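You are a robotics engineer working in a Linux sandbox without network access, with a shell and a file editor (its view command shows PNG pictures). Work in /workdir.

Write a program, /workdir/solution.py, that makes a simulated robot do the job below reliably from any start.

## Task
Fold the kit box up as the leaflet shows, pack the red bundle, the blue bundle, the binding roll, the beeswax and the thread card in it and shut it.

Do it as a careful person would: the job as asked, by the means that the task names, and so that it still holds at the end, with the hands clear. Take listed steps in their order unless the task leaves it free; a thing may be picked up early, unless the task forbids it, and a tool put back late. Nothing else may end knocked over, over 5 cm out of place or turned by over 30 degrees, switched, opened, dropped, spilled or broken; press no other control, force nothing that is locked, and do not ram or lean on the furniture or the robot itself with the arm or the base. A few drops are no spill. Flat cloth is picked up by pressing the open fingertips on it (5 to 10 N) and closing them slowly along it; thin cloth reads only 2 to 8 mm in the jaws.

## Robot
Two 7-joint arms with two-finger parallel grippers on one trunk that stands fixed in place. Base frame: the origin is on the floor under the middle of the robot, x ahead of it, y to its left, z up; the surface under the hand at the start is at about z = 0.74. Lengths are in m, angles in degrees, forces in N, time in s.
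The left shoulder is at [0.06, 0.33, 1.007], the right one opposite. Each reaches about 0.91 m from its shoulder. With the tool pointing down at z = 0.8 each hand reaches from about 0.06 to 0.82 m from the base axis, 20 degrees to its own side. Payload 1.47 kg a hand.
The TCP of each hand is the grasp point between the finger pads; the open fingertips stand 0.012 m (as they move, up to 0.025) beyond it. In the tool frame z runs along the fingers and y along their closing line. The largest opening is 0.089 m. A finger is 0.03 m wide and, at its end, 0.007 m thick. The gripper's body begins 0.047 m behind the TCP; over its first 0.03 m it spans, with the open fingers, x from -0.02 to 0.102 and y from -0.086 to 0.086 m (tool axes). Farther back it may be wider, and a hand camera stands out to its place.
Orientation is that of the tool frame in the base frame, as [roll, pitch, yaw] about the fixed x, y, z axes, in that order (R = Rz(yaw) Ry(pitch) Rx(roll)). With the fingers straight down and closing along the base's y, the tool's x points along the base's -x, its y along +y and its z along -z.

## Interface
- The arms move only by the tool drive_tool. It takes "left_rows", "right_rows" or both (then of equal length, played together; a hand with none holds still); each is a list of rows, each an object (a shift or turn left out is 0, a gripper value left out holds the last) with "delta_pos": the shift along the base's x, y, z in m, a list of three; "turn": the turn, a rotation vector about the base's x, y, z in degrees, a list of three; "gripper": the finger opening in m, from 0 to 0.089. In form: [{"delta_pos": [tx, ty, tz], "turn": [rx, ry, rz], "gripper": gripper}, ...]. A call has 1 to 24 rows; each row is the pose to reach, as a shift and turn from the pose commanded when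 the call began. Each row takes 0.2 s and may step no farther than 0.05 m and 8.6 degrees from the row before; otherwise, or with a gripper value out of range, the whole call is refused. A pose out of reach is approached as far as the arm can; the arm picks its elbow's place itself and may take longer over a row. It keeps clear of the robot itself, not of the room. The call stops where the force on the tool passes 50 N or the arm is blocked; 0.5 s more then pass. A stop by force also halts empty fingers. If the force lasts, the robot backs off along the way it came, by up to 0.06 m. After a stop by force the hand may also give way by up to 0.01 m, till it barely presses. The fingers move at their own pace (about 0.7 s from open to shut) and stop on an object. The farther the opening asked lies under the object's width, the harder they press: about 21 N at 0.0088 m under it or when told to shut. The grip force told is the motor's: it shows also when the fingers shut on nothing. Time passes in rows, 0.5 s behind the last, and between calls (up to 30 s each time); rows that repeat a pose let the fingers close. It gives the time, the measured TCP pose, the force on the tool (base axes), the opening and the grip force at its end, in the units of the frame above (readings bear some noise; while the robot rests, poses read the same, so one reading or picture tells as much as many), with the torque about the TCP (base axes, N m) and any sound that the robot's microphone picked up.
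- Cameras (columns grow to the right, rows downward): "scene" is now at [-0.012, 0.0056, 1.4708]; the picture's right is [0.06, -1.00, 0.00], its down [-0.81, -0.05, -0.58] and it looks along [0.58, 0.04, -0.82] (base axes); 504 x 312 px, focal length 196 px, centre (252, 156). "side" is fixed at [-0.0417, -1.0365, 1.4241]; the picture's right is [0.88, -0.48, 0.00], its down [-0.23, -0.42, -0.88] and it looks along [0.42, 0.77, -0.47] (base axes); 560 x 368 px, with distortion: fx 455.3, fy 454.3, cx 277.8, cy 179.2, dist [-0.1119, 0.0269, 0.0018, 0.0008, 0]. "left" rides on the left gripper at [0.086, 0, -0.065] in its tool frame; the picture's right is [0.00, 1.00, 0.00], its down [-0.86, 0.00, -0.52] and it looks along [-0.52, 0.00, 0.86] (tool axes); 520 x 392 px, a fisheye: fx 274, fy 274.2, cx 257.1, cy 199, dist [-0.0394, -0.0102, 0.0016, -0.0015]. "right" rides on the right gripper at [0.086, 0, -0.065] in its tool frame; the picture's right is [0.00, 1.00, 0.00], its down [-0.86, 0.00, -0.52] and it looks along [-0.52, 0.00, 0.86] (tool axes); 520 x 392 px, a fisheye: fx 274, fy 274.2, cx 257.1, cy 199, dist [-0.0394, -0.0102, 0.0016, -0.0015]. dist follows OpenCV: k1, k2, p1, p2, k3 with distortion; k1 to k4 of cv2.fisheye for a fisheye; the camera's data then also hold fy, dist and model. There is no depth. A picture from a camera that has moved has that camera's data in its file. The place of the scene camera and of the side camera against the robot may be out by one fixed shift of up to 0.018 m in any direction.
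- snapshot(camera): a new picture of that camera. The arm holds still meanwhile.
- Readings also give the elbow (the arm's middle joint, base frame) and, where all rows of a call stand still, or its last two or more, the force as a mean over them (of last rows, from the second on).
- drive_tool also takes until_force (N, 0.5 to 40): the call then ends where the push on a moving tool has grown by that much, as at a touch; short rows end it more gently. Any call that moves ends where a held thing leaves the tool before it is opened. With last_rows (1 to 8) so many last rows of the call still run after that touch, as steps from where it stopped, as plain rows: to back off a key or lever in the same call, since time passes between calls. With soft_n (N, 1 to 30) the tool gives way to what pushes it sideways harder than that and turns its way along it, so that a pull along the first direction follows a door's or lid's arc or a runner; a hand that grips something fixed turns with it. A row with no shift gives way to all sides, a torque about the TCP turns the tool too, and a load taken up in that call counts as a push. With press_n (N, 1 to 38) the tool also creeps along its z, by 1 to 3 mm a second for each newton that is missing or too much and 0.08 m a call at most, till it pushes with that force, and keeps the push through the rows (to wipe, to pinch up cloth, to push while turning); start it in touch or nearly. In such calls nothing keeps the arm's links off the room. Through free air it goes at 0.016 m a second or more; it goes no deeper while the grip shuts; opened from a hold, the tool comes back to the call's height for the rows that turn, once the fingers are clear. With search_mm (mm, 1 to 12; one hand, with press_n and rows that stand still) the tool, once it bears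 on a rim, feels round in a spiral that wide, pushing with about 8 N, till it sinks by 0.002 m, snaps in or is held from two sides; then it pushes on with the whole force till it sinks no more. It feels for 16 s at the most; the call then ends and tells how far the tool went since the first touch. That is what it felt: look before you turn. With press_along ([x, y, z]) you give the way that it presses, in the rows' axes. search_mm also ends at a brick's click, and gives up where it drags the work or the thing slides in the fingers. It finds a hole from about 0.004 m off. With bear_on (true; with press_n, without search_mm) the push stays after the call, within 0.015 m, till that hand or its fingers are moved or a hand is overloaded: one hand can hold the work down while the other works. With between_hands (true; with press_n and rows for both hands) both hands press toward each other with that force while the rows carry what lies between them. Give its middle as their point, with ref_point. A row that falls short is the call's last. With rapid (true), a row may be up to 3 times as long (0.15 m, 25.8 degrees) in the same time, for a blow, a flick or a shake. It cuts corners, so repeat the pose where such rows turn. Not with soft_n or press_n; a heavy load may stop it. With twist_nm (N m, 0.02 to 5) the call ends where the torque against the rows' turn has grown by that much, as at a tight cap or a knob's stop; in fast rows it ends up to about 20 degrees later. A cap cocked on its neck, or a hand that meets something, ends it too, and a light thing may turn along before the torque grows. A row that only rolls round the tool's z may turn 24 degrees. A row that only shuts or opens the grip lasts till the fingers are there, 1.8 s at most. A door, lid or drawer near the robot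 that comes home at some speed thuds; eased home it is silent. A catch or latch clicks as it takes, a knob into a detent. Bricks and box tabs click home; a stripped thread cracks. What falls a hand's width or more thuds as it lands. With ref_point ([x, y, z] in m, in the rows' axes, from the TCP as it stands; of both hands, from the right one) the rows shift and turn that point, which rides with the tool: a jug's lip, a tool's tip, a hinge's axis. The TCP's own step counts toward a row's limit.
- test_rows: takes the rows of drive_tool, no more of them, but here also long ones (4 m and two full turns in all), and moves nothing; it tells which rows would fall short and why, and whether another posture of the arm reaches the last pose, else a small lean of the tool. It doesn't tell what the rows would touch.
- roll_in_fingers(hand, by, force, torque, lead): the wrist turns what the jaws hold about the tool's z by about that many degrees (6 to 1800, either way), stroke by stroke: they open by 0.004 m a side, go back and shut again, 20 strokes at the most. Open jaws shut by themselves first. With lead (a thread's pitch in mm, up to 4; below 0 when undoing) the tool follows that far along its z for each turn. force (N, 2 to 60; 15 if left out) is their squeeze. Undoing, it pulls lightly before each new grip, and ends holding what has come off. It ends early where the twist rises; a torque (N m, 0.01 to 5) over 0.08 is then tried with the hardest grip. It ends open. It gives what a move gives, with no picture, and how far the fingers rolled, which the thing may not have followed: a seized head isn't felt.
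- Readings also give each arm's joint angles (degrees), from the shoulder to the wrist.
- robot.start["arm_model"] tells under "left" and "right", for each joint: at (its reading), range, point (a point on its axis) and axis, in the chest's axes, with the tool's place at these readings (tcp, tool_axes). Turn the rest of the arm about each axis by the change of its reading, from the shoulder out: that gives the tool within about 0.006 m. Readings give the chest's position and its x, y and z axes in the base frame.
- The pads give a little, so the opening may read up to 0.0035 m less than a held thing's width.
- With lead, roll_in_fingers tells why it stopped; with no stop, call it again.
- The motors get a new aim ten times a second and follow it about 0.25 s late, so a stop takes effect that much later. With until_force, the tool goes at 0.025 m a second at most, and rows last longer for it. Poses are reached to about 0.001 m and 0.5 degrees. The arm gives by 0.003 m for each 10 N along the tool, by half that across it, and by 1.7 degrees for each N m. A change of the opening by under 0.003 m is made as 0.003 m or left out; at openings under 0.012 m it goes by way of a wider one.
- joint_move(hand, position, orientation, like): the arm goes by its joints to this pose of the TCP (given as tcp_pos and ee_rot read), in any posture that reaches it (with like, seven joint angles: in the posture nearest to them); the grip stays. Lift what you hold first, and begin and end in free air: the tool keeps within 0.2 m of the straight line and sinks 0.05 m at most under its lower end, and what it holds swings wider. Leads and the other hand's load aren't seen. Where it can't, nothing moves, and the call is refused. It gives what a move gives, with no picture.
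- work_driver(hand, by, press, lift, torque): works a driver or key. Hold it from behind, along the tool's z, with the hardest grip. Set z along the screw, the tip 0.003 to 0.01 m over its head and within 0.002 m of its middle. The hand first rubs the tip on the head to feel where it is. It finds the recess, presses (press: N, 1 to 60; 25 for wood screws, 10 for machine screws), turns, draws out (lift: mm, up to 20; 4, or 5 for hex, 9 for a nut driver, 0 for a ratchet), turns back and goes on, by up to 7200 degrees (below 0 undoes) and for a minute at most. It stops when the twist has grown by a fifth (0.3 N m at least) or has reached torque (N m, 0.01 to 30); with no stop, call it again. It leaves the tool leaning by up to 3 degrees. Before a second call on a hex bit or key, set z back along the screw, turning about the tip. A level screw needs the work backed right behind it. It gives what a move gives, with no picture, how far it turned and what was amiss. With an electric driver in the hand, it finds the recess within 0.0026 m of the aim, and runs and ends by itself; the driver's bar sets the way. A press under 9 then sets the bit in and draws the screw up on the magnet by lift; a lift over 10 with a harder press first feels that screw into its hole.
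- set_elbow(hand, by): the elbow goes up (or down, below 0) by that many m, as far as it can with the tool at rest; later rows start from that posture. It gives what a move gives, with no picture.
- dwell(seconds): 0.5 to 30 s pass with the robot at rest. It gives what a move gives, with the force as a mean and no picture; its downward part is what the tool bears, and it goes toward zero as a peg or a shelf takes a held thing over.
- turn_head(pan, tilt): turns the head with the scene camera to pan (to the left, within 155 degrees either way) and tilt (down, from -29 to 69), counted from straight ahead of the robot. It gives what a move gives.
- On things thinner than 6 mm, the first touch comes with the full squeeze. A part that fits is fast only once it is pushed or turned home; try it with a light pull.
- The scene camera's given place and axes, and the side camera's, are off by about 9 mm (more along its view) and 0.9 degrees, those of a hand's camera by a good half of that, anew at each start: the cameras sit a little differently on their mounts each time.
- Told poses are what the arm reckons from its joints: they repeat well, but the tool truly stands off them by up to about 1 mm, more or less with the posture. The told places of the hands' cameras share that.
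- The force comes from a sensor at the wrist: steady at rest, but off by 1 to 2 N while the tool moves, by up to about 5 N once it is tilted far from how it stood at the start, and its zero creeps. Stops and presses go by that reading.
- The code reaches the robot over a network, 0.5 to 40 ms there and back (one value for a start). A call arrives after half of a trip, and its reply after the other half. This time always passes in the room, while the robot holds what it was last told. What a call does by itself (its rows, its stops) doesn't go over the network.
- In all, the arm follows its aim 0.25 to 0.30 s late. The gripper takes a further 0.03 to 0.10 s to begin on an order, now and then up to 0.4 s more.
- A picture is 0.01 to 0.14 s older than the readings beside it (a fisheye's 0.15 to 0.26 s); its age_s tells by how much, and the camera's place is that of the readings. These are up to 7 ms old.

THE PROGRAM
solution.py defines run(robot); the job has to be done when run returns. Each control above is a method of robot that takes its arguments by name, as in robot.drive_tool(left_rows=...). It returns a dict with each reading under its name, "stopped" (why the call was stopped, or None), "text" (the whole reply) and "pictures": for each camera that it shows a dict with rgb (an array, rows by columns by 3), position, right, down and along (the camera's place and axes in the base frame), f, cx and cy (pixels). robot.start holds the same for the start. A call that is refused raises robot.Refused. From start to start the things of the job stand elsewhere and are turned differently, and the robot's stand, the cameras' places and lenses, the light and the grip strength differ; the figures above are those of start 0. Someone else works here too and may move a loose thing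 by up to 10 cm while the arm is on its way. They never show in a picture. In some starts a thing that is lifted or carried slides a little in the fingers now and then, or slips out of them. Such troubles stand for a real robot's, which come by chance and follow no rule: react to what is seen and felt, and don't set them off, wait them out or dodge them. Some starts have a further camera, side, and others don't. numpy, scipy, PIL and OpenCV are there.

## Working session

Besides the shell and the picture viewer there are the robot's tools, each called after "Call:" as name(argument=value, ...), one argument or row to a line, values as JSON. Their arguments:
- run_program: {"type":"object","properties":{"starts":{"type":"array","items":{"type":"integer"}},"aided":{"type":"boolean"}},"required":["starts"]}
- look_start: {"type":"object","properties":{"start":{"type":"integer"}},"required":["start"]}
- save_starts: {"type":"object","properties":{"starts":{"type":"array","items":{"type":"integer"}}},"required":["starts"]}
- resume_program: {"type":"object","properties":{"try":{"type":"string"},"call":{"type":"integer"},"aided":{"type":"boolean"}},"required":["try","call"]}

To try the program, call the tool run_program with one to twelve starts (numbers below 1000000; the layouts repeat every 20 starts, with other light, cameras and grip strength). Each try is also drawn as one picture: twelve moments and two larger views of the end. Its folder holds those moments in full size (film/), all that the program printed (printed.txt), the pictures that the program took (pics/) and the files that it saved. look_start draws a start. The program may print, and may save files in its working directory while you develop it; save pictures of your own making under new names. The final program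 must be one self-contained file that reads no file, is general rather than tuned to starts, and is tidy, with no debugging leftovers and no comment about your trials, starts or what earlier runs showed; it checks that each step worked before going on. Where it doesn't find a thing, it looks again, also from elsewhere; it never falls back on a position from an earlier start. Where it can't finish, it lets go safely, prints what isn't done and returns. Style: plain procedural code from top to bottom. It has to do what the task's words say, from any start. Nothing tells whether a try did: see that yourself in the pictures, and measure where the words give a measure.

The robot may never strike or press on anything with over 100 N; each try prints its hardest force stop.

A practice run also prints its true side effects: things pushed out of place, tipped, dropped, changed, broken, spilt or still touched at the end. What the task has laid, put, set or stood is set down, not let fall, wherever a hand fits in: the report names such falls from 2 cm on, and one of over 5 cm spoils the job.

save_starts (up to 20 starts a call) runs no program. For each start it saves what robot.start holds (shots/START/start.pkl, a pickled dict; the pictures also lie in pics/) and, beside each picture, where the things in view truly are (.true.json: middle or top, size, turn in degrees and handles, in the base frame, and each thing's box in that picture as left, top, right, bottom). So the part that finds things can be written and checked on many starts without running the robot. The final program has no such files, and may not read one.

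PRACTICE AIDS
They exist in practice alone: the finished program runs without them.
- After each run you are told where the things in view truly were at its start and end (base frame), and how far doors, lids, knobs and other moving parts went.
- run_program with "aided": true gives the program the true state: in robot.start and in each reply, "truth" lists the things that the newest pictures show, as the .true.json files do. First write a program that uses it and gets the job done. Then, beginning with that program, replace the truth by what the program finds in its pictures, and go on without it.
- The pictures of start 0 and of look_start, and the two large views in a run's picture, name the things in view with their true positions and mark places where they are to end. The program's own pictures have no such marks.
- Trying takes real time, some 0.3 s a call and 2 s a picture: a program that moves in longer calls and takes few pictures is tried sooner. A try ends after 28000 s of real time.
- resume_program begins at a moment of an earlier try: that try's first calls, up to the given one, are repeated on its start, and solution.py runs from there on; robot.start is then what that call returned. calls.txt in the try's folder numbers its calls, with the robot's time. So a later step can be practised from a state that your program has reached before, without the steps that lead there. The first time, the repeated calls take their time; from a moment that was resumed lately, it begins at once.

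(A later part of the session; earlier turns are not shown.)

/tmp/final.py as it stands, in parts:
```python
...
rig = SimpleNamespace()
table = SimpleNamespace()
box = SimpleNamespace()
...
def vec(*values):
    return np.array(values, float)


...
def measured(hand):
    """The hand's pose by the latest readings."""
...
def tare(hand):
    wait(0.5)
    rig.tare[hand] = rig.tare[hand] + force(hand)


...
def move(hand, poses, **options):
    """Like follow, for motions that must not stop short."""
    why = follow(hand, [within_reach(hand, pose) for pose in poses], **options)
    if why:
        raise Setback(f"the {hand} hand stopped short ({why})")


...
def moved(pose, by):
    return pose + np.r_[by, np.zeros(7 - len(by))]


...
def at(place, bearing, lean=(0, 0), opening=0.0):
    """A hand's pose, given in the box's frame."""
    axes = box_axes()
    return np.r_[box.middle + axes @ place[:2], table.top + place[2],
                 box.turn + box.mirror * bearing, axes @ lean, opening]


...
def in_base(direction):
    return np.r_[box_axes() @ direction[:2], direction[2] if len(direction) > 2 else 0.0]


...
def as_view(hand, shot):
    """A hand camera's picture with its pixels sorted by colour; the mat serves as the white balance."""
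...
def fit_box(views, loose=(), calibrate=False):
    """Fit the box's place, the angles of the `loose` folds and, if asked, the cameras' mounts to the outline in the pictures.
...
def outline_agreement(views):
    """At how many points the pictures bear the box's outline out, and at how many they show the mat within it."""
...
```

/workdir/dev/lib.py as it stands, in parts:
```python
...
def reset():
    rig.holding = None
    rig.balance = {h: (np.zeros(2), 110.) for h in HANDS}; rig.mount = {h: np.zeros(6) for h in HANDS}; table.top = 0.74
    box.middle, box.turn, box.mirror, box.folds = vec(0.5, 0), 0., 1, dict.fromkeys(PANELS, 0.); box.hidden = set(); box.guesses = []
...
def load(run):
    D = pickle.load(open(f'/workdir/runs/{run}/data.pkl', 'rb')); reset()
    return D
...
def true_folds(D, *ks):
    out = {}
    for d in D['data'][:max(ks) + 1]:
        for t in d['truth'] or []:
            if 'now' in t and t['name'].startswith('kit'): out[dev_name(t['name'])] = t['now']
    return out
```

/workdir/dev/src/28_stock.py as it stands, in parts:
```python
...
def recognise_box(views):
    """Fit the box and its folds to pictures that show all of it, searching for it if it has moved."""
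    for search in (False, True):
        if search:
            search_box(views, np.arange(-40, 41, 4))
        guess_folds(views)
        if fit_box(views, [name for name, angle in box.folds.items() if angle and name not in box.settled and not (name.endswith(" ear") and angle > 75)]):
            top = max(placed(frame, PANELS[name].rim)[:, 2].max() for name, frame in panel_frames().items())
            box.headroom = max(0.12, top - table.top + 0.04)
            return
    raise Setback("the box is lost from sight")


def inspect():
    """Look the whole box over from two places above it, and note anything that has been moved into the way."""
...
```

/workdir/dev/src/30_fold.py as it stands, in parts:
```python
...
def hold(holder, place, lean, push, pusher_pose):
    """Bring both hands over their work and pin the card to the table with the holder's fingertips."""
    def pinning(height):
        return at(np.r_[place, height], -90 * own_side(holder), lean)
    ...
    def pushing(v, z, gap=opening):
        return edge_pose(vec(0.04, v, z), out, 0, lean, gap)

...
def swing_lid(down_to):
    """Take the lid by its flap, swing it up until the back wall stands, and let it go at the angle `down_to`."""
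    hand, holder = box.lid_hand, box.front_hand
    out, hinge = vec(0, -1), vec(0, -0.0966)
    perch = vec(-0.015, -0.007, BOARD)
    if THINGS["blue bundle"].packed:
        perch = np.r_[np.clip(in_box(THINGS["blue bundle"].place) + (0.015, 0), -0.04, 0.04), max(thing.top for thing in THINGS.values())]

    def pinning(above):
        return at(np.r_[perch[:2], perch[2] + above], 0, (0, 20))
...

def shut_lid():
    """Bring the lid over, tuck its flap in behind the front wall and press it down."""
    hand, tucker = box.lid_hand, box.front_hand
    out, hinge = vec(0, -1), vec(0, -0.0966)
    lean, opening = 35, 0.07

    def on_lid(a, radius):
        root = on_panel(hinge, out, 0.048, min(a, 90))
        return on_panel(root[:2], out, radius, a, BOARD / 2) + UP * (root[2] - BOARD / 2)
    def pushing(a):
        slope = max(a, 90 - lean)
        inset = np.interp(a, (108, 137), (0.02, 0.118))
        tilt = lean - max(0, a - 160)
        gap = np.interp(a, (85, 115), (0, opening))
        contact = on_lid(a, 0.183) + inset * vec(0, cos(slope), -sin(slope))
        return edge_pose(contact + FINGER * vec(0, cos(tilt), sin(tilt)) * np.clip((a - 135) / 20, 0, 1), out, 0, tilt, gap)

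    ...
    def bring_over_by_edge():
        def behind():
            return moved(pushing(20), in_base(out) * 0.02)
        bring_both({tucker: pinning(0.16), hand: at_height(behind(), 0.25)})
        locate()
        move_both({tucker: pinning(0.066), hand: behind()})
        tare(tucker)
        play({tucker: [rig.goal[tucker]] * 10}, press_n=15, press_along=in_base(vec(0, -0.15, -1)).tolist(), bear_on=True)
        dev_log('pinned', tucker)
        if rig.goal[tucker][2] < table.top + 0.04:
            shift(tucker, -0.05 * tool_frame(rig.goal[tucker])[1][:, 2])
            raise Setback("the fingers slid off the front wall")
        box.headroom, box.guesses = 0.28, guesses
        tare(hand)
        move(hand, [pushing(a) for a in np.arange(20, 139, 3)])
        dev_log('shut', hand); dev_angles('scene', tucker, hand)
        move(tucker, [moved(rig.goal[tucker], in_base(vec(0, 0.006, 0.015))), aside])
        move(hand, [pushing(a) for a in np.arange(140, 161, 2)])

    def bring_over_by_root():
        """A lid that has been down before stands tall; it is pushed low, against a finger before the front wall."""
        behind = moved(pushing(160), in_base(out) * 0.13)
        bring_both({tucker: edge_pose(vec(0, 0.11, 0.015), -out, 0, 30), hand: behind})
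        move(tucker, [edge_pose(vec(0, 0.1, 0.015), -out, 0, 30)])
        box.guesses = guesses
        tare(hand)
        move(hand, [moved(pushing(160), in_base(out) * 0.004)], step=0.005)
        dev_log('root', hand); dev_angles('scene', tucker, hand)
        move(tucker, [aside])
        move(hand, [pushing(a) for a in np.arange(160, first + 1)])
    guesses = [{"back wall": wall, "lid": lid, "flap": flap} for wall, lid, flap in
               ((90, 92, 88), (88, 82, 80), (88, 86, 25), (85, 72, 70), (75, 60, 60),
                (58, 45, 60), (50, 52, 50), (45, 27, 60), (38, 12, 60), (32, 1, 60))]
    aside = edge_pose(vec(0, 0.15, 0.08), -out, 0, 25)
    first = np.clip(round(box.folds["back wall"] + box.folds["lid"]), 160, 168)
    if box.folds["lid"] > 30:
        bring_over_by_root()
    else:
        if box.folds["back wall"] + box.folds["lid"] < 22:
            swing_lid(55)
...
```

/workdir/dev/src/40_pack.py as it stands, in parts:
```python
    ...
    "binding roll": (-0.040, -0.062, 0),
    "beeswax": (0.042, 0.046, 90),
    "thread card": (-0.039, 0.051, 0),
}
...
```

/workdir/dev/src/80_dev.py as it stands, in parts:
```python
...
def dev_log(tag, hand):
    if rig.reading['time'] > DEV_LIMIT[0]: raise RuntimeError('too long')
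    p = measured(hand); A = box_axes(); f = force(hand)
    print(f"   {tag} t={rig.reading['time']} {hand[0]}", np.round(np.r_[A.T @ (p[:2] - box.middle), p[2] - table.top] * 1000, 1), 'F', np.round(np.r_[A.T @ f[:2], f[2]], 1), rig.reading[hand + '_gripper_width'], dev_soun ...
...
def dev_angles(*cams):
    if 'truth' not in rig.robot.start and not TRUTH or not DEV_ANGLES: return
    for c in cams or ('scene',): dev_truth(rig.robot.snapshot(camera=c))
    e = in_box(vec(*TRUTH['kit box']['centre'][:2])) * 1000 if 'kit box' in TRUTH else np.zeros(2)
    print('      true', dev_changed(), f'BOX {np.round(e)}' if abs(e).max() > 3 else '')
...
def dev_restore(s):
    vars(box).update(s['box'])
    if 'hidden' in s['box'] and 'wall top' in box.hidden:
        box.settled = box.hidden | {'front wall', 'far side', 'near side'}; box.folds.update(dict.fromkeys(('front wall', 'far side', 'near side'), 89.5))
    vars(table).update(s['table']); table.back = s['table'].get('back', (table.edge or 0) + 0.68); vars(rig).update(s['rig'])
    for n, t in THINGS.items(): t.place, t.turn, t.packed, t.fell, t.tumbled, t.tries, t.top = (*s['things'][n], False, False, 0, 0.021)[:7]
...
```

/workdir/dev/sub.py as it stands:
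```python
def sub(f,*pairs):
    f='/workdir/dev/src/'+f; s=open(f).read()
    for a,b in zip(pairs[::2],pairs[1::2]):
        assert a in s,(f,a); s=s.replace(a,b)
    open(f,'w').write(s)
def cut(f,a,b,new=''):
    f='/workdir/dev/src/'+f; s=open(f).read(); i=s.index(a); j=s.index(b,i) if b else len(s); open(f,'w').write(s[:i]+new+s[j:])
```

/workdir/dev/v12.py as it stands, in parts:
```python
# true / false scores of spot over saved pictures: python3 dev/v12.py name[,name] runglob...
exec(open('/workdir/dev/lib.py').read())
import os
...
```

View /workdir/pics/v.png

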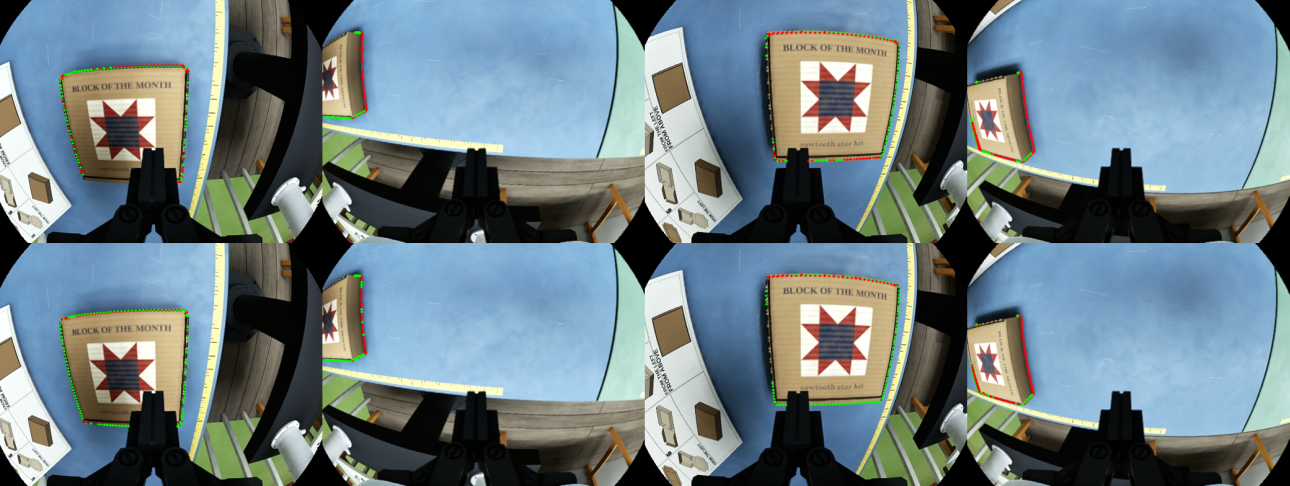

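```bash
cd /workdir && python3 - <<'E'
exec(open('dev/sub.py').read())
sub('30_fold.py', '((90, 92, 88), (88, 82, 80), (88, 86, 25),', '((88, 92, 87), (86, 82, 88), (88, 86, 25),',
'''    dev_log('shut', hand); dev_angles('scene', tucker, hand)
    move(hand, [moved(rig.goal[hand], in_base(by)) for by in (vec(0, -0.001, 0.008), vec(0, -0.006, 0.03))])
    inspect()
    if box.folds["back wall"] + box.folds["lid"] < 170 or box.folds["flap"] < 75:
''','''    dev_log('shut', hand); dev_angles('scene', tucker, hand)
    went_home = measured(hand)[2] < pushing(182)[2] + 0.005
    move(hand, [moved(rig.goal[hand], in_base(by)) for by in (vec(0, -0.001, 0.008), vec(0, -0.006, 0.03))])
    inspect()
    if not went_home or box.folds["back wall"] + box.folds["lid"] < 163 or box.folds["flap"] < 75:
''',
'''        box.guesses = guesses
        tare(hand)
''','''        box.headroom, box.guesses = 0.28, guesses
        tare(hand)
''')
sub('28_stock.py', '''        if fit_box(views, [name for name, angle in box.folds.items() if angle and name not in box.settled and not (name.endswith(" ear") and angle > 75)]):
''','''        loose = [name for name, angle in box.folds.items()
                 if angle and name not in box.settled and not (name.endswith(" ear") and angle > 75)]
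        if fit_box(views, loose) or fit_box(views):
''')
E
cat > /tmp/a.py <<'E'
exec(open('/workdir/dev/lib.py').read())
import os
G=[{"back wall": wall, "lid": lid, "flap": flap} for wall, lid, flap in ((88, 92, 87), (86, 82, 88), (88, 86, 25), (85, 72, 70))]
for r,k in [(os.path.basename(p),None) for p in sorted(glob.glob('/workdir/runs/06[6-8]*'))]+[('069_start205',3),('066_start205',100),('066_start216',111),('066_start217',102)]:
    D=pickle.load(open(f'/workdir/runs/{r}/data.pkl','rb'))
    if k is None: k=len(D['data'])-1
    dev_restore(D['data'][k]['state'])
    views=[as_view(d['hand'],d['view']) for d in D['data'][k-3:k+1]]
    out=[]
    for g in G: box.folds.update(g); out.append(int(np.subtract(*outline_agreement(views))))
    box.guesses=G; recognise_box(views)
    t=true_folds(D,k)
    print(r,k,out,round(box.folds['back wall']+box.folds['lid']),box.folds['flap'],'true',round(t['back wall']+t['lid']))
print(at.__doc__)
E
python3 /tmp/a.py; grep -h "^   shut t" runs/06[6-9]*/log.txt | awk 'NR%1==0' | grep -v "\-8[345]\.[0-9] *7" | sed -E "s/ +/ /g" | cut -d'[' -f2,3 | cut -c1-40 | tr '\n' ';'
```

```text
066_start200 135 [746, 550, 658, 169] 176 87 true 180
066_start201 101 [534, 290, 468, -109] 177 87 true 180
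066_start202 95 [936, 644, 726, 437] 176 87 true 180
066_start205 156 [-305, -218, -239, -550] 167 88 true 168
066_start208 103 [758, 515, 636, 182] 177 87 true 180
066_start209 107 [783, 575, 693, 190] 177 87 true 180
066_start212 131 [442, 238, 352, -69] 177 87 true 182
066_start214 96 [727, 400, 603, 97] 177 87 true 180
066_start216 119 [447, 126, 303, -53] 177 87 true 180
066_start217 110 [523, 313, 504, 107] 176 87 true 180
066_start218 104 [718, 467, 585, 59] 177 87 true 180
066_start219 98 [799, 492, 641, 101] 177 87 true 180
067_start205 11 [614, 355, 403, 37] 176 87 true 180
068_start205 11 [609, 307, 355, 26] 176 87 true 179
069_start205 3 [333, 117, 224, -26] 176 87 true 180
066_start205 100 [365, 729, 381, 164] 167 88 true 168
066_start216 111 [421, 775, 464, 175] 167 88 true 168
066_start217 102 [471, 737, 521, 295] 167 88 true 168
A hand's pose, given in the box's frame.
 -0.1 -84. 72.4] F [ 0.2 -1.1 1.5] 0.070; 0.3 -64.8 42.1] F [ 0.1 -0.5 1.8] 0.070; 0.6 -66.1 42.8] F [-0.9 -0.7 4. ] 0.069; -0.2 -66.1 42.8] F [-1.4 -0.5 4.4] 0.07; 1.1 -61.7 52.2] F [-3.8 -0.3 15.7] 0.07; 1.9 -62.2 49.5] F [-2.6 1.7 11.7] 0.072; 2. -61.6 50.4] F [-1.9 2. 11.6] 0.0724 ; 1.8 -59.7 51.8] F [-2.5 2.3 12.8] 0.072; 1.8 -61.1 50.5] F [-2.1 1.6 11.2] 0.072; 1.5 -61. 50.6] F [-2.3 1.3 11.6] 0.0724; 0.5 -62.7 48.2] F [-2.1 0.2 9.2] 0.0721; 0.5 -60.8 49.3] F [-1.6 1.1 10.2] 0.072; 0.1 -65.7 42.4] F [-0.9 1. 2.4] 0.0705 ; -0.3 -65.2 41.9] F [-0.7 0.4 2.9] 0.070; 0.8 -65.1 41.9] F [-0.5 0.1 3.1] 0.0708; 0.2 -65.5 42.1] F [-0.6 -0.2 2.8] 0.070; 2.1 -61.2 51.4] F [-4.8 -0.7 16.8] 0.07; 0.3 -65.2 42.1] F [-0.7 -0.2 2.8] 0.070; 1.8 -61.5 52.1] F [-3.9 -2. 16.9] 0.074; 0.5 -65.6 41.7] F [-0.6 0.4 3.1] 0.0704; 0.2 -66. 41.8] F [-0.6 -0.8 2.6] 0.0705; 1.1 -65.6 42. ] F [-0.4 0.2 2.5] 0.0699;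 -0.1 -65.4 41.8] F [-0.5 0.3 2.8] 0.07 ; 1.1 -65.1 42.9] F [ 0.3 -0.5 1.3] 0.070; 0.8 -64.9 42.1] F [-1.2 0.1 2.9] 0.0704;
```

```bash
cd /workdir && python3 - <<'E'
exec(open('dev/sub.py').read())
sub('30_fold.py', '''               ((88, 92, 87), (86, 82, 88), (88, 86, 25), (85, 72, 70), (75, 60, 60),
                (58, 45, 60),''','''               ((88, 92, 87), (86, 82, 88), (85, 72, 70), (75, 60, 60), (58, 45, 60),''',
' < 163 or box.folds["flap"] < 75:', ' < 163:')
E
cat > /tmp/a.py <<'E'
exec(open('/workdir/dev/lib.py').read())
reset(); box.middle=vec(0,0); table.top=0
import inspect as I, textwrap
src=open('/workdir/dev/src/30_fold.py').read(); s=src[src.index('def shut_lid'):]; s=s[:s.index('    def pinning')]+'    return pushing, tucking\n'
box.lid_hand=box.front_hand='left'
exec(s); p,t=shut_lid(); print(p(182)*1000, t(173,295)*1000)
E
python3 /tmp/a.py; sed -n '/^def shut_lid/,$p' dev/src/30_fold.py | tail -42 | grep -v dev_
```

```text
[    -0.        -65.6902     40.8573      0.         -0.     -13000.         70.    ] [    0.        84.2872    50.0837     0.         0.     25000.         0.    ]
    def bring_over_by_root():
        """A lid that has been down before stands tall; it is pushed low, against a finger before the front wall."""
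        behind = moved(pushing(160), in_base(out) * 0.13)
        bring_both({tucker: edge_pose(vec(0, 0.11, 0.015), -out, 0, 30), hand: behind})
        move(tucker, [edge_pose(vec(0, 0.1, 0.015), -out, 0, 30)])
        box.headroom, box.guesses = 0.28, guesses
        tare(hand)
        move(hand, [moved(pushing(160), in_base(out) * 0.004)], step=0.005)
        move(tucker, [aside])
        move(hand, [pushing(a) for a in np.arange(160, first + 1)])
    guesses = [{"back wall": wall, "lid": lid, "flap": flap} for wall, lid, flap in
               ((88, 92, 87), (86, 82, 88), (85, 72, 70), (75, 60, 60), (58, 45, 60), (50, 52, 50), (45, 27, 60), (38, 12, 60), (32, 1, 60))]
    aside = edge_pose(vec(0, 0.15, 0.08), -out, 0, 25)
    first = np.clip(round(box.folds["back wall"] + box.folds["lid"]), 160, 168)
    if box.folds["lid"] > 30:
        bring_over_by_root()
    else:
        if box.folds["back wall"] + box.folds["lid"] < 22:
            swing_lid(55)
        box.settled.update(set(PANELS) - {"back wall", "lid"})
        bring_over_by_edge()
    rig.goal[tucker] = measured(tucker)
    move(tucker, [moved(tucking(first, 195), in_base(vec(0, 0.01, 0.01)))])
    tare(tucker)
    move(tucker, [tucking(first, flap_angle) for flap_angle in np.arange(195, 296, 5)])
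    if force(tucker) @ in_base(-out) < 2:
        raise Setback("the finger missed the flap")
    angles = np.arange(first + 1, 174)
    play({tucker: [tucking(a, 295) for a in angles], hand: [pushing(a) for a in angles]})
    move(tucker, [moved(rig.goal[tucker], in_base(by)) for by in (vec(0, 0.03, 0.005), vec(0, 0.06, 0.05))])
    move(hand, [pushing(a) for a in np.arange(174, 183)])
    wait(10)
    went_home = measured(hand)[2] < pushing(182)[2] + 0.005
    move(hand, [moved(rig.goal[hand], in_base(by)) for by in (vec(0, -0.001, 0.008), vec(0, -0.006, 0.03))])
    inspect()
    if not went_home or box.folds["back wall"] + box.folds["lid"] < 163:
        raise Setback("the lid does not stay shut")
```

```bash
cd /workdir && python3 - <<'E'
exec(open('dev/sub.py').read())
sub('40_pack.py', '"beeswax": (0.042, 0.046, 90),', '"beeswax": (-0.040, 0.049, 0),', '"thread card": (-0.039, 0.051, 0),', '"thread card": (0.043, 0.043, 0),')
sub('30_fold.py', '''    first = np.clip(round(box.folds["back wall"] + box.folds["lid"]), 160, 168)
    if box.folds["lid"] > 30:''', '''    first = np.clip(round(lid_angle()), 160, 168)
    if lid_angle() > 173:
        return
    if box.folds["lid"] > 30:''',
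'''        if box.folds["back wall"] + box.folds["lid"] < 22:''', '''        if lid_angle() < 22:''',
'''    if not went_home or box.folds["back wall"] + box.folds["lid"] < 163:''', '''    if not went_home or lid_angle() < 163:''',
'''def shut_lid():''', '''def lid_angle():
    """How far the lid has come over from lying open; 180 when shut."""
    return box.folds["back wall"] + box.folds["lid"]


def shut_lid():''')
E
grep -h "lies off" runs/066*/log.txt | sed -E 's/.*slot//' | paste - - - - - | head -14; echo 'def run(robot): DEV_TROUBLES[0] = 8; dev_run(robot)' > dev/t.py; dev/build.sh; cp -r dev/src /tmp/src_070
```

```text
 [-0.1 -0.5] 0.752	 [ 3.8 -0.4] 0.752	 [ 0.2 -0.1] 0.753	 [1.5 0.7] 0.752	 [-0.4 -1. ] 0.751
 [0.6 1. ] 0.751	 [1.2 1.1] 0.752	 [3.3 0.6] 0.752	 [ 0.3 -3.1] 0.753	 [4.1 0.1] 0.752
 [ 0.2 -1. ] 0.751	 [0.5 8. ] 0.751	 [ 0.  -3.2] 0.752	 [ 0.8 -0.2] 0.752	 [1. 1.] 0.753
 [ 4.6 -0.2] 0.752	 [0.8 0.2] 0.751	 [0.2 7.2] 0.751	 [ 0.7 -3.8] 0.752	 [2.7 0.1] 0.752
 [0.3 1.3] 0.753	 [3.  0.2] 0.752	 [1.2 0.3] 0.751	 [ 0.3 -0.9] 0.752	 [ 3.3 -0.1] 0.752
 [-0.2 -0.6] 0.753	 [-0.   1.4] 0.752	 [-0.  -1.4] 0.751	 [1.1 0.5] 0.751	 [0.6 0.6] 0.752
 [2.9 0.4] 0.752	 [1.1 0.7] 0.753	 [1.9 1.9] 0.752	 [-0.1 -1.3] 0.751	 [1.1 3.7] 0.751
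 [ 0.  -3.3] 0.752	 [-1.  -0.1] 0.752	 [ 0.4 -2. ] 0.753	 [1.5 1.8] 0.752	 [0.4 4.5] 0.751
 [0.  0.6] 0.752	 [ 1.6 -0.4] 0.752	 [-0.2 -0.1] 0.753	 [1.5 0.8] 0.752	 [ 0.6 -1. ] 0.751
 [ 0.3 -1.8] 0.752	 [ 4.1 -0.2] 0.752	 [1.4 1.8] 0.753	 [2.8 0.2] 0.752	 [-0.2  1.8] 0.751
 [-0.2 -1.2] 0.752	 [2.3 0.2] 0.752	 [ 0.7 -0.4] 0.753	 [ 1.8 -0.1] 0.752	 [ 1.  -0.4] 0.751
 [ 0.2 -1.7] 0.752	 [4.3 0.8] 0.752	 [-0.1  0.4] 0.753	 [2.7 0.4] 0.752	 [-0.2 -0.5] 0.751
 [ 1.3 -1.5] 0.752	 [ 3.5 -0.8] 0.752	 [1.1 2.2] 0.753	 [2.  0.6] 0.752	 [ 1.  -0.8] 0.751
```

Call:
run_program(
  starts=[303,304,305,306,307,310,311,312,313,315,316,317],
  aided=true,
)

```text
start 303: the program ran to its end; ended at 1111 s after 728 calls; force stops 0; side effects: none; picture: runs/070_start303/film.png
truly, at the start (base frame, m): kit box middle [0.403, 0.081, 0.741], turned 179.0 degrees; red bundle middle [0.421, 0.421, 0.749], turned -9.0 degrees; kit box inside top [0.403, 0.08, 0.743], turned 179.0 degrees; blue bundle middle [0.439, 0.321, 0.749], turned 22.0 degrees; binding roll middle [0.596, -0.495, 0.75], turned 24.0 degrees; beeswax middle [0.319, -0.338, 0.749], turned -94.0 degrees; thread card middle [0.418, -0.518, 0.748], turned 160.0 degrees; kit box left front ear middle [0.521, 0.202, 0.741], turned to -0.0 degrees (shut 90.0, open 0.0); kit box left side middle [0.519, 0.079, 0.741], turned to 0.0 degrees (shut 90.0, open 0.0); kit box front wall middle [0.406, 0.202, 0.741], turned to -0.0 degrees (shut 90.0, open 0.0); kit box leaflet middle [0.774, 0.048, 0.873], turned -90.0 degrees; kit box wall top middle [0.406, 0.229, 0.741], turned to -0.0 degrees (shut 90.0, open 0.0); kit box inner wall middle [0.407, 0.256, 0.741], turned to 0.0 degrees (shut 90.0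, open 0.0); kit box left back ear middle [0.516, -0.041, 0.741], turned to 0.0 degrees (shut 90.0, open 0.0); kit box back wall middle [0.401, -0.039, 0.741], turned to -0.0 degrees (shut 90.0, open 0.0); kit box right front ear middle [0.29, 0.206, 0.741], turned to -0.0 degrees (shut 90.0, open 0.0)
truly, at the end (base frame, m): kit box middle [0.479, 0.079, 0.741], turned -177.0 degrees; red bundle middle [0.526, 0.04, 0.752], turned -88.0 degrees; kit box inside top [0.479, 0.077, 0.743], turned -177.0 degrees; blue bundle middle [0.45, 0.071, 0.752], turned 4.0 degrees; binding roll middle [0.443, 0.014, 0.753], turned 135.0 degrees; beeswax middle [0.438, 0.127, 0.752], turned -87.0 degrees; thread card middle [0.521, 0.122, 0.751], turned -177.0 degrees; kit box lid middle [0.48, 0.072, 0.791], turned to 91.9 degrees (shut 90.0, open 0.0); kit box left lid wing middle [0.567, 0.08, 0.772], turned to 87.6 degrees (shut 90.0, open 0.0); kit box wall top middle [0.474, 0.172, 0.79], turned to 87.5 degrees (shut 90.0, open 0.0); kit box left side middle [0.571, 0.084, 0.766], turned to 89.1 degrees (shut 90.0, open 0.0); kit box lid flap middle [0.475, 0.164, 0.772], turned to 87.6 degrees (shut 90.0, open 0.0); kit box left back ear middle [0.549, -0.011, 0.766], turned to 89.4 degrees (shut 90.0, open 0.0); kit box left front ear middle [0.537, 0.175, 0.766], turned to 89.6 degrees (shut 90.0, open 0.0); kit box inner wall middle [0.474, 0.168, 0.766], turned to 91.6 degrees (shut 90.0, open 0.0); kit box back wall middle [0.484, -0.019, 0.766], turned to 87.3 degrees (shut 90.0, open 0.0)
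truly, parts that move: kit box left front ear turns from 90 (shut) to 0 (open) degrees: -0 at the start, -11.7 to 152.8 on the way, 89.6 at the end; kit box left side turns from 90 (shut) to 0 (open) degrees: 0 at the start, 0 to 140.1 on the way, 89.1 at the end; kit box front wall turns from 90 (shut) to 0 (open) degrees: -0 at the start, -0 to 91.1 on the way, 89.4 at the end; kit box wall top turns from 90 (shut) to 0 (open) degrees: -0 at the start, -0 to 89 on the way, 87.5 at the end; kit box inner wall turns from 90 (shut) to 0 (open) degrees: 0 at the start, 0 to 124.9 on the way, 91.6 at the end; kit box left back ear turns from 90 (shut) to 0 (open) degrees: 0 at the start, -11.7 to 153.4 on the way, 89.4 at the end; kit box back wall turns from 90 (shut) to 0 (open) degrees: -0 at the start, -0.5 to 90.5 on the way, 87.3 at the end; kit box right front ear turns from 90 (shut) to 0 (open) degrees: -0 at the start, -13.7 to 155.7 on the way, 89.6 at the end

start 304: the program ran to its end; ended at 1417 s after 966 calls; force stops 2, the hardest at 50 N; side effects: none; picture: runs/070_start304/film.png
truly, at the start (base frame, m): kit box middle [0.366, 0.139, 0.741], turned 167.0 degrees; red bundle middle [0.416, 0.407, 0.749], turned 90.0 degrees; kit box inside top [0.365, 0.138, 0.743], turned 167.0 degrees; blue bundle middle [0.382, 0.614, 0.749], turned -32.0 degrees; binding roll middle [0.591, -0.324, 0.75], turned 148.0 degrees; beeswax middle [0.458, -0.312, 0.749], turned 80.0 degrees; thread card middle [0.604, -0.141, 0.748], turned 168.0 degrees; kit box left back ear middle [0.45, -0.005, 0.741], turned to 0.0 degrees (shut 90.0, open 0.0); kit box left lid wing middle [0.413, -0.118, 0.741], turned to 0.0 degrees (shut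 90.0, open 0.0); kit box front wall middle [0.394, 0.257, 0.741], turned to -0.0 degrees (shut 90.0, open 0.0); kit box wall top middle [0.4, 0.283, 0.741], turned to -0.0 degrees (shut 90.0, open 0.0); kit box inner wall middle [0.406, 0.309, 0.741], turned to 0.0 degrees (shut 90.0, open 0.0); kit box back wall middle [0.338, 0.022, 0.741], turned to -0.0 degrees (shut 90.0, open 0.0); kit box lid middle [0.311, -0.091, 0.741], turned to 0.0 degrees (shut 90.0, open 0.0); kit box left front ear middle [0.506, 0.231, 0.741], turned to -0.0 degrees (shut 90.0, open 0.0); kit box right front ear middle [0.282, 0.285, 0.741], turned to -0.0 degrees (shut 90.0, open 0.0)
truly, at the end (base frame, m): kit box middle [0.445, 0.063, 0.741], turned 179.0 degrees; red bundle middle [0.489, 0.024, 0.752], turned 89.0 degrees; kit box inside top [0.445, 0.062, 0.743], turned 179.0 degrees; blue bundle middle [0.416, 0.06, 0.752], turned -1.0 degrees; binding roll middle [0.403, 0.007, 0.753], turned -128.0 degrees; beeswax middle [0.405, 0.119, 0.752], turned 149.0 degrees; thread card middle [0.488, 0.108, 0.751], turned 179.0 degrees; kit box wall top middle [0.446, 0.157, 0.79], turned to 86.7 degrees (shut 90.0, open 0.0); kit box lid flap middle [0.44, -0.23, 0.881], turned to 60.3 degrees (shut 90.0, open 0.0); kit box front wall middle [0.446, 0.16, 0.766], turned to 89.4 degrees (shut 90.0, open 0.0); kit box inner wall middle [0.446, 0.153, 0.766], turned to 92.4 degrees (shut 90.0, open 0.0); kit box right front ear middle [0.383, 0.158, 0.766], turned to 89.6 degrees (shut 90.0, open 0.0); kit box left front ear middle [0.509, 0.156, 0.766], turned to 89.6 degrees (shut 90.0, open 0.0); kit box lid middle [0.441, -0.152, 0.814], turned to -1.3 degrees (shut 90.0,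 open 0.0); kit box right lid wing middle [0.355, -0.144, 0.832], turned to 90.6 degrees (shut 90.0, open 0.0); kit box left lid wing middle [0.53, -0.147, 0.832], turned to 86.0 degrees (shut 90.0, open 0.0)
truly, parts that move: kit box left back ear turns from 90 (shut) to 0 (open) degrees: 0 at the start, -12.9 to 150.8 on the way, 87.4 at the end; kit box left lid wing turns from 90 (shut) to 0 (open) degrees: 0 at the start, 0 to 145.8 on the way, 86 at the end; kit box front wall turns from 90 (shut) to 0 (open) degrees: -0 at the start, -0 to 90.6 on the way, 89.4 at the end; kit box wall top turns from 90 (shut) to 0 (open) degrees: -0 at the start, -0.1 to 88.8 on the way, 86.7 at the end; kit box inner wall turns from 90 (shut) to 0 (open) degrees: 0 at the start, 0 to 124.3 on the way, 92.4 at the end; kit box back wall turns from 90 (shut) to 0 (open) degrees: -0 at the start, -0.6 to 83.6 on the way, 32.4 at the end; kit box lid turns from 90 (shut) to 0 (open) degrees: 0 at the start, -3 to 4.1 on the way, -1.3 at the end; kit box left front ear turns from 90 (shut) to 0 (open) degrees: -0 at the start, -12.9 to 152.7 on the way, 89.6 at the end

start 305: the program ran to its end; ended at 1079 s after 705 calls; force stops 0; side effects: none; picture: runs/070_start305/film.png
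truly, at the start (base frame, m): kit box middle [0.594, 0.081, 0.741], turned 177.0 degrees; red bundle middle [0.464, 0.498, 0.749], turned 72.0 degrees; kit box inside top [0.594, 0.079, 0.743], turned 177.0 degrees; blue bundle middle [0.49, 0.363, 0.749], turned 59.0 degrees; binding roll middle [0.677, -0.331, 0.75], turned -136.0 degrees; beeswax middle [0.854, -0.22, 0.749], turned 29.0 degrees; thread card middle [0.431, -0.249, 0.748], turned 107.0 degrees; kit box right lid wing middle [0.474, -0.152, 0.741], turned to 0.0 degrees (shut 90.0, open 0.0); kit box right front ear middle [0.486, 0.21, 0.741], turned to -0.0 degrees (shut 90.0, open 0.0); kit box right back ear middle [0.472, -0.033, 0.741], turned to 0.0 degrees (shut 90.0, open 0.0); kit box inner wall middle [0.604, 0.255, 0.741], turned to 0.0 degrees (shut 90.0, open 0.0); kit box lid middle [0.58, -0.155, 0.741], turned to 0.0 degrees (shut 90.0, open 0.0); kit box wall top middle [0.603, 0.229, 0.741], turned to -0.0 degrees (shut 90.0, open 0.0); kit box front wall middle [0.601, 0.201, 0.741], turned to -0.0 degrees (shut 90.0, open 0.0); kit box back wall middle [0.587, -0.04, 0.741], turned to -0.0 degrees (shut 90.0, open 0.0); kit box right side middle [0.479, 0.087, 0.741], turned to 0.0 degrees (shut 90.0, open 0.0)
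truly, at the end (base frame, m): kit box middle [0.54, 0.083, 0.741], turned -178.0 degrees; red bundle middle [0.588, 0.042, 0.752], turned -88.0 degrees; kit box inside top [0.54, 0.082, 0.743], turned -178.0 degrees; blue bundle middle [0.509, 0.076, 0.752], turned 2.0 degrees; binding roll middle [0.503, 0.022, 0.753], turned -48.0 degrees; beeswax middle [0.5, 0.134, 0.752], turned 92.0 degrees; thread card middle [0.583, 0.128, 0.751], turned -178.0 degrees; kit box lid middle [0.54, 0.076, 0.79], turned to 92.6 degrees (shut 90.0, open 0.0); kit box left lid wing middle [0.628, 0.082, 0.771], turned to 87.7 degrees (shut 90.0, open 0.0); kit box wall top middle [0.537, 0.177, 0.79], turned to 86.1 degrees (shut 90.0, open 0.0); kit box left side middle [0.632, 0.086, 0.766], turned to 89.2 degrees (shut 90.0, open 0.0); kit box lid flap middle [0.537, 0.169, 0.77], turned to 87.0 degrees (shut 90.0, open 0.0); kit box left back ear middle [0.608, -0.008, 0.766], turned to 89.5 degrees (shut 90.0, open 0.0); kit box left front ear middle [0.6, 0.179, 0.766], turned to 89.6 degrees (shut 90.0, open 0.0); kit box inner wall middle [0.537, 0.173, 0.766], turned to 93.0 degrees (shut 90.0, open 0.0); kit box back wall middle [0.543, -0.014, 0.766], turned to 87.4 degrees (shut 90.0, open 0.0)
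truly, parts that move: kit box right lid wing turns from 90 (shut) to 0 (open) degrees: 0 at the start, 0 to 151.6 on the way, 89.2 at the end; kit box right front ear turns from 90 (shut) to 0 (open) degrees: -0 at the start, -18.9 to 154.4 on the way, 89.6 at the end; kit box right back ear turns from 90 (shut) to 0 (open) degrees: 0 at the start, -18.9 to 153.9 on the way, 89.5 at the end; kit box inner wall turns from 90 (shut) to 0 (open) degrees: 0 at the start, 0 to 124.2 on the way, 93 at the end; kit box lid turns from 90 (shut) to 0 (open) degrees: 0 at the start, -3 to 92.6 on the way, 92.6 at the end; kit box wall top turns from 90 (shut) to 0 (open) degrees: -0 at the start, -0.1 to 87.8 on the way, 86.1 at the end; kit box front wall turns from 90 (shut) to 0 (open) degrees: -0 at the start, -0 to 90.7 on the way, 89.4 at the end; kit box back wall turns from 90 (shut) to 0 (open) degrees: -0 at the start, -0.1 to 90.5 on the way, 87.4 at the end

start 306: the program ran to its end; ended at 1114 s after 722 calls; force stops 0; side effects: none; picture: runs/070_start306/film.png
truly, at the start (base frame, m): kit box middle [0.466, 0.225, 0.741], turned -152.0 degrees; red bundle middle [0.392, 0.666, 0.749], turned -61.0 degrees; kit box inside top [0.467, 0.224, 0.743], turned -152.0 degrees; blue bundle middle [0.599, 0.601, 0.749], turned 127.0 degrees; binding roll middle [0.33, -0.188, 0.75], turned -45.0 degrees; beeswax middle [0.514, -0.267, 0.749], turned 108.0 degrees; thread card middle [0.434, -0.164, 0.748], turned 135.0 degrees; kit box right lid wing middle [0.485, -0.036, 0.741], turned to 0.0 degrees (shut 90.0, open 0.0); kit box left front ear middle [0.511, 0.388, 0.741], turned to -0.0 degrees (shut 90.0, open 0.0); kit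 box right back ear middle [0.421, 0.065, 0.741], turned to 0.0 degrees (shut 90.0, open 0.0); kit box inner wall middle [0.384, 0.38, 0.741], turned to 0.0 degrees (shut 90.0, open 0.0); kit box lid middle [0.577, 0.017, 0.741], turned to 0.0 degrees (shut 90.0, open 0.0); kit box wall top middle [0.397, 0.356, 0.741], turned to -0.0 degrees (shut 90.0, open 0.0); kit box front wall middle [0.41, 0.332, 0.741], turned to -0.0 degrees (shut 90.0, open 0.0); kit box lid flap middle [0.629, -0.081, 0.741], turned to 0.0 degrees (shut 90.0, open 0.0); kit box back wall middle [0.523, 0.119, 0.741], turned to -0.0 degrees (shut 90.0, open 0.0)
truly, at the end (base frame, m): kit box middle [0.478, 0.077, 0.741], turned -177.0 degrees; red bundle middle [0.523, 0.036, 0.752], turned -86.0 degrees; kit box inside top [0.478, 0.075, 0.743], turned -177.0 degrees; blue bundle middle [0.446, 0.068, 0.752], turned -176.0 degrees; binding roll middle [0.44, 0.01, 0.753], turned 11.0 degrees; beeswax middle [0.433, 0.125, 0.752], turned -147.0 degrees; thread card middle [0.517, 0.121, 0.751], turned -177.0 degrees; kit box lid middle [0.478, 0.069, 0.789], turned to 92.9 degrees (shut 90.0, open 0.0); kit box wall top middle [0.473, 0.17, 0.79], turned to 86.6 degrees (shut 90.0, open 0.0); kit box left lid wing middle [0.566, 0.077, 0.77], turned to 87.9 degrees (shut 90.0, open 0.0); kit box left side middle [0.57, 0.081, 0.766], turned to 89.2 degrees (shut 90.0, open 0.0); kit box lid flap middle [0.474, 0.162, 0.769], turned to 86.7 degrees (shut 90.0, open 0.0); kit box left front ear middle [0.536, 0.173, 0.766], turned to 89.6 degrees (shut 90.0, open 0.0); kit box left back ear middle [0.548, -0.014, 0.766], turned to 89.4 degrees (shut 90.0, open 0.0); kit box inner wall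 middle [0.474, 0.166, 0.766], turned to 92.5 degrees (shut 90.0, open 0.0); kit box front wall middle [0.473, 0.173, 0.766], turned to 89.4 degrees (shut 90.0, open 0.0)
truly, parts that move: kit box right lid wing turns from 90 (shut) to 0 (open) degrees: 0 at the start, 0 to 151.1 on the way, 88.8 at the end; kit box left front ear turns from 90 (shut) to 0 (open) degrees: -0 at the start, -9.6 to 152.5 on the way, 89.6 at the end; kit box right back ear turns from 90 (shut) to 0 (open) degrees: 0 at the start, -22.2 to 155.6 on the way, 89.4 at the end; kit box inner wall turns from 90 (shut) to 0 (open) degrees: 0 at the start, 0 to 124.3 on the way, 92.5 at the end; kit box lid turns from 90 (shut) to 0 (open) degrees: 0 at the start, -2.6 to 92.9 on the way, 92.9 at the end; kit box wall top turns from 90 (shut) to 0 (open) degrees: -0 at the start, -0.1 to 88.2 on the way, 86.6 at the end; kit box front wall turns from 90 (shut) to 0 (open) degrees: -0 at the start, -0 to 91.1 on the way, 89.4 at the end; kit box lid flap turns from 90 (shut) to 0 (open) degrees: 0 at the start, 0 to 119 on the way, 86.7 at the end

start 307: the program ran to its end; ended at 983 s after 658 calls; force stops 0; side effects: none; picture: runs/070_start307/film.png
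truly, at the start (base frame, m): kit box middle [0.529, 0.083, 0.741], turned 175.0 degrees; red bundle middle [0.501, 0.399, 0.749], turned -146.0 degrees; kit box inside top [0.529, 0.082, 0.743], turned 175.0 degrees; blue bundle middle [0.635, 0.437, 0.749], turned 118.0 degrees; binding roll middle [0.395, -0.362, 0.75], turned 82.0 degrees; beeswax middle [0.474, -0.441, 0.749], turned 81.0 degrees; thread card middle [0.532, -0.327, 0.748], turned 94.0 degrees; kit box right lid wing middle [0.403, -0.146, 0.741], turned to 0.0 degrees (shut 90.0, open 0.0); kit box lid middle [0.509, -0.152, 0.741], turned to 0.0 degrees (shut 90.0, open 0.0); kit box right front ear middle [0.425, 0.215, 0.741], turned to -0.0 degrees (shut 90.0, open 0.0); kit box right side middle [0.414, 0.093, 0.741], turned to 0.0 degrees (shut 90.0, open 0.0); kit box lid flap middle [0.499, -0.263, 0.741], turned to 0.0 degrees (shut 90.0, open 0.0); kit box right back ear middle [0.404, -0.026, 0.741], turned to 0.0 degrees (shut 90.0, open 0.0); kit box front wall middle [0.54, 0.204, 0.741], turned to -0.0 degrees (shut 90.0, open 0.0); kit box wall top middle [0.542, 0.231, 0.741], turned to -0.0 degrees (shut 90.0, open 0.0); kit box back wall middle [0.519, -0.037, 0.741], turned to -0.0 degrees (shut 90.0, open 0.0)
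truly, at the end (base frame, m): kit box middle [0.493, 0.08, 0.741], turned -177.0 degrees; red bundle middle [0.54, 0.042, 0.752], turned 93.0 degrees; kit box inside top [0.493, 0.078, 0.743], turned -177.0 degrees; blue bundle middle [0.46, 0.072, 0.752], turned -178.0 degrees; binding roll middle [0.457, 0.017, 0.753], turned 174.0 degrees; beeswax middle [0.453, 0.13, 0.752], turned 154.0 degrees; thread card middle [0.536, 0.125, 0.751], turned -178.0 degrees; kit box lid middle [0.493, 0.073, 0.79], turned to 92.3 degrees (shut 90.0, open 0.0); kit box left lid wing middle [0.58, 0.08, 0.771], turned to 87.7 degrees (shut 90.0, open 0.0); kit box wall top middle [0.488, 0.173, 0.79], turned to 87.4 degrees (shut 90.0, open 0.0); kit box left side middle [0.584, 0.084, 0.766], turned to 89.2 degrees (shut 90.0, open 0.0); kit box lid flap middle [0.488, 0.165, 0.771], turned to 87.2 degrees (shut 90.0, open 0.0); kit box left back ear middle [0.562, -0.01, 0.766], turned to 89.4 degrees (shut 90.0, open 0.0); kit box left front ear middle [0.551, 0.176, 0.766], turned to 89.6 degrees (shut 90.0, open 0.0); kit box inner wall middle [0.488, 0.17, 0.766], turned to 91.7 degrees (shut 90.0, open 0.0); kit box back wall middle [0.497, -0.018, 0.766], turned to 87.3 degrees (shut 90.0, open 0.0)
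truly, parts that move: kit box right lid wing turns from 90 (shut) to 0 (open) degrees: 0 at the start, 0 to 148.3 on the way, 87.8 at the end; kit box lid turns from 90 (shut) to 0 (open) degrees: 0 at the start, -3.1 to 92.3 on the way, 92.3 at the end; kit box right front ear turns from 90 (shut) to 0 (open) degrees: -0 at the start, -12.3 to 154.5 on the way, 89.6 at the end; kit box right side turns from 90 (shut) to 0 (open) degrees: 0 at the start, 0 to 140.4 on the way, 89.2 at the end; kit box lid flap turns from 90 (shut) to 0 (open) degrees: 0 at the start, 0 to 120.8 on the way, 87.2 at the end; kit box right back ear turns from 90 (shut) to 0 (open) degrees: 0 at the start, -12.3 to 152.9 on the way, 89.4 at the end; kit box front wall turns from 90 (shut) to 0 (open) degrees: -0 at the start, -0 to 90.8 on the way, 89.4 at the end; kit box wall top turns from 90 (shut) to 0 (open) degrees: -0 at the start, -0.1 to 88.6 on the way, 87.4 at the end

start 310: the program ran to its end; ended at 1074 s after 702 calls; force stops 0; side effects: none; picture: runs/070_start310/film.png
truly, at the start (base frame, m): kit box middle [0.456, 0.128, 0.741], turned -178.0 degrees; red bundle middle [0.43, 0.529, 0.749], turned 47.0 degrees; kit box inside top [0.456, 0.126, 0.743], turned -178.0 degrees; blue bundle middle [0.575, 0.409, 0.749], turned -71.0 degrees; binding roll middle [0.372, -0.24, 0.75], turned 61.0 degrees; beeswax middle [0.458, -0.32, 0.749], turned 51.0 degrees; thread card middle [0.651, -0.169, 0.748], turned -69.0 degrees; kit box wall top middle [0.451, 0.276, 0.741], turned to -0.0 degrees (shut 90.0, open 0.0); kit box inner wall middle [0.45, 0.303, 0.741], turned to 0.0 degrees (shut 90.0, open 0.0); kit box front wall middle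 [0.451, 0.249, 0.741], turned to -0.0 degrees (shut 90.0, open 0.0); kit box right front ear middle [0.336, 0.246, 0.741], turned to -0.0 degrees (shut 90.0, open 0.0); kit box lid middle [0.464, -0.108, 0.741], turned to 0.0 degrees (shut 90.0, open 0.0); kit box left front ear middle [0.567, 0.254, 0.741], turned to -0.0 degrees (shut 90.0, open 0.0); kit box lid flap middle [0.468, -0.219, 0.741], turned to 0.0 degrees (shut 90.0, open 0.0); kit box right lid wing middle [0.359, -0.115, 0.741], turned to 0.0 degrees (shut 90.0, open 0.0); kit box right side middle [0.34, 0.124, 0.741], turned to 0.0 degrees (shut 90.0, open 0.0)
truly, at the end (base frame, m): kit box middle [0.493, 0.081, 0.741], turned -177.0 degrees; red bundle middle [0.54, 0.041, 0.752], turned -87.0 degrees; kit box inside top [0.493, 0.079, 0.743], turned -177.0 degrees; blue bundle middle [0.46, 0.074, 0.752], turned 3.0 degrees; binding roll middle [0.457, 0.018, 0.753], turned 131.0 degrees; beeswax middle [0.452, 0.134, 0.752], turned 155.0 degrees; thread card middle [0.534, 0.129, 0.751], turned 2.0 degrees; kit box lid middle [0.493, 0.074, 0.79], turned to 92.3 degrees (shut 90.0, open 0.0); kit box left lid wing middle [0.581, 0.081, 0.771], turned to 87.7 degrees (shut 90.0, open 0.0); kit box wall top middle [0.489, 0.174, 0.79], turned to 87.1 degrees (shut 90.0, open 0.0); kit box left side middle [0.585, 0.085, 0.766], turned to 89.2 degrees (shut 90.0, open 0.0); kit box lid flap middle [0.489, 0.166, 0.77], turned to 87.3 degrees (shut 90.0, open 0.0); kit box left back ear middle [0.562, -0.01, 0.766], turned to 89.5 degrees (shut 90.0, open 0.0); kit box left front ear middle [0.552, 0.177, 0.766], turned to 89.6 degrees (shut 90.0, open 0.0); kit box inner wall middle [0.489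, 0.171, 0.766], turned to 92.0 degrees (shut 90.0, open 0.0); kit box back wall middle [0.497, -0.017, 0.766], turned to 87.5 degrees (shut 90.0, open 0.0)
truly, parts that move: kit box wall top turns from 90 (shut) to 0 (open) degrees: -0 at the start, -0.1 to 88.6 on the way, 87.1 at the end; kit box inner wall turns from 90 (shut) to 0 (open) degrees: 0 at the start, 0 to 124.5 on the way, 92 at the end; kit box front wall turns from 90 (shut) to 0 (open) degrees: -0 at the start, -0 to 90.8 on the way, 89.4 at the end; kit box right front ear turns from 90 (shut) to 0 (open) degrees: -0 at the start, -17.6 to 155.1 on the way, 89.6 at the end; kit box lid turns from 90 (shut) to 0 (open) degrees: 0 at the start, -3 to 92.3 on the way, 92.3 at the end; kit box left front ear turns from 90 (shut) to 0 (open) degrees: -0 at the start, -12.1 to 154.1 on the way, 89.6 at the end; kit box lid flap turns from 90 (shut) to 0 (open) degrees: 0 at the start, 0 to 123.8 on the way, 87.3 at the end; kit box right lid wing turns from 90 (shut) to 0 (open) degrees: 0 at the start, 0 to 149.5 on the way, 88.5 at the end

start 311: the program ran to its end; ended at 1099 s after 745 calls; force stops 0; side effects: none; picture: runs/070_start311/film.png
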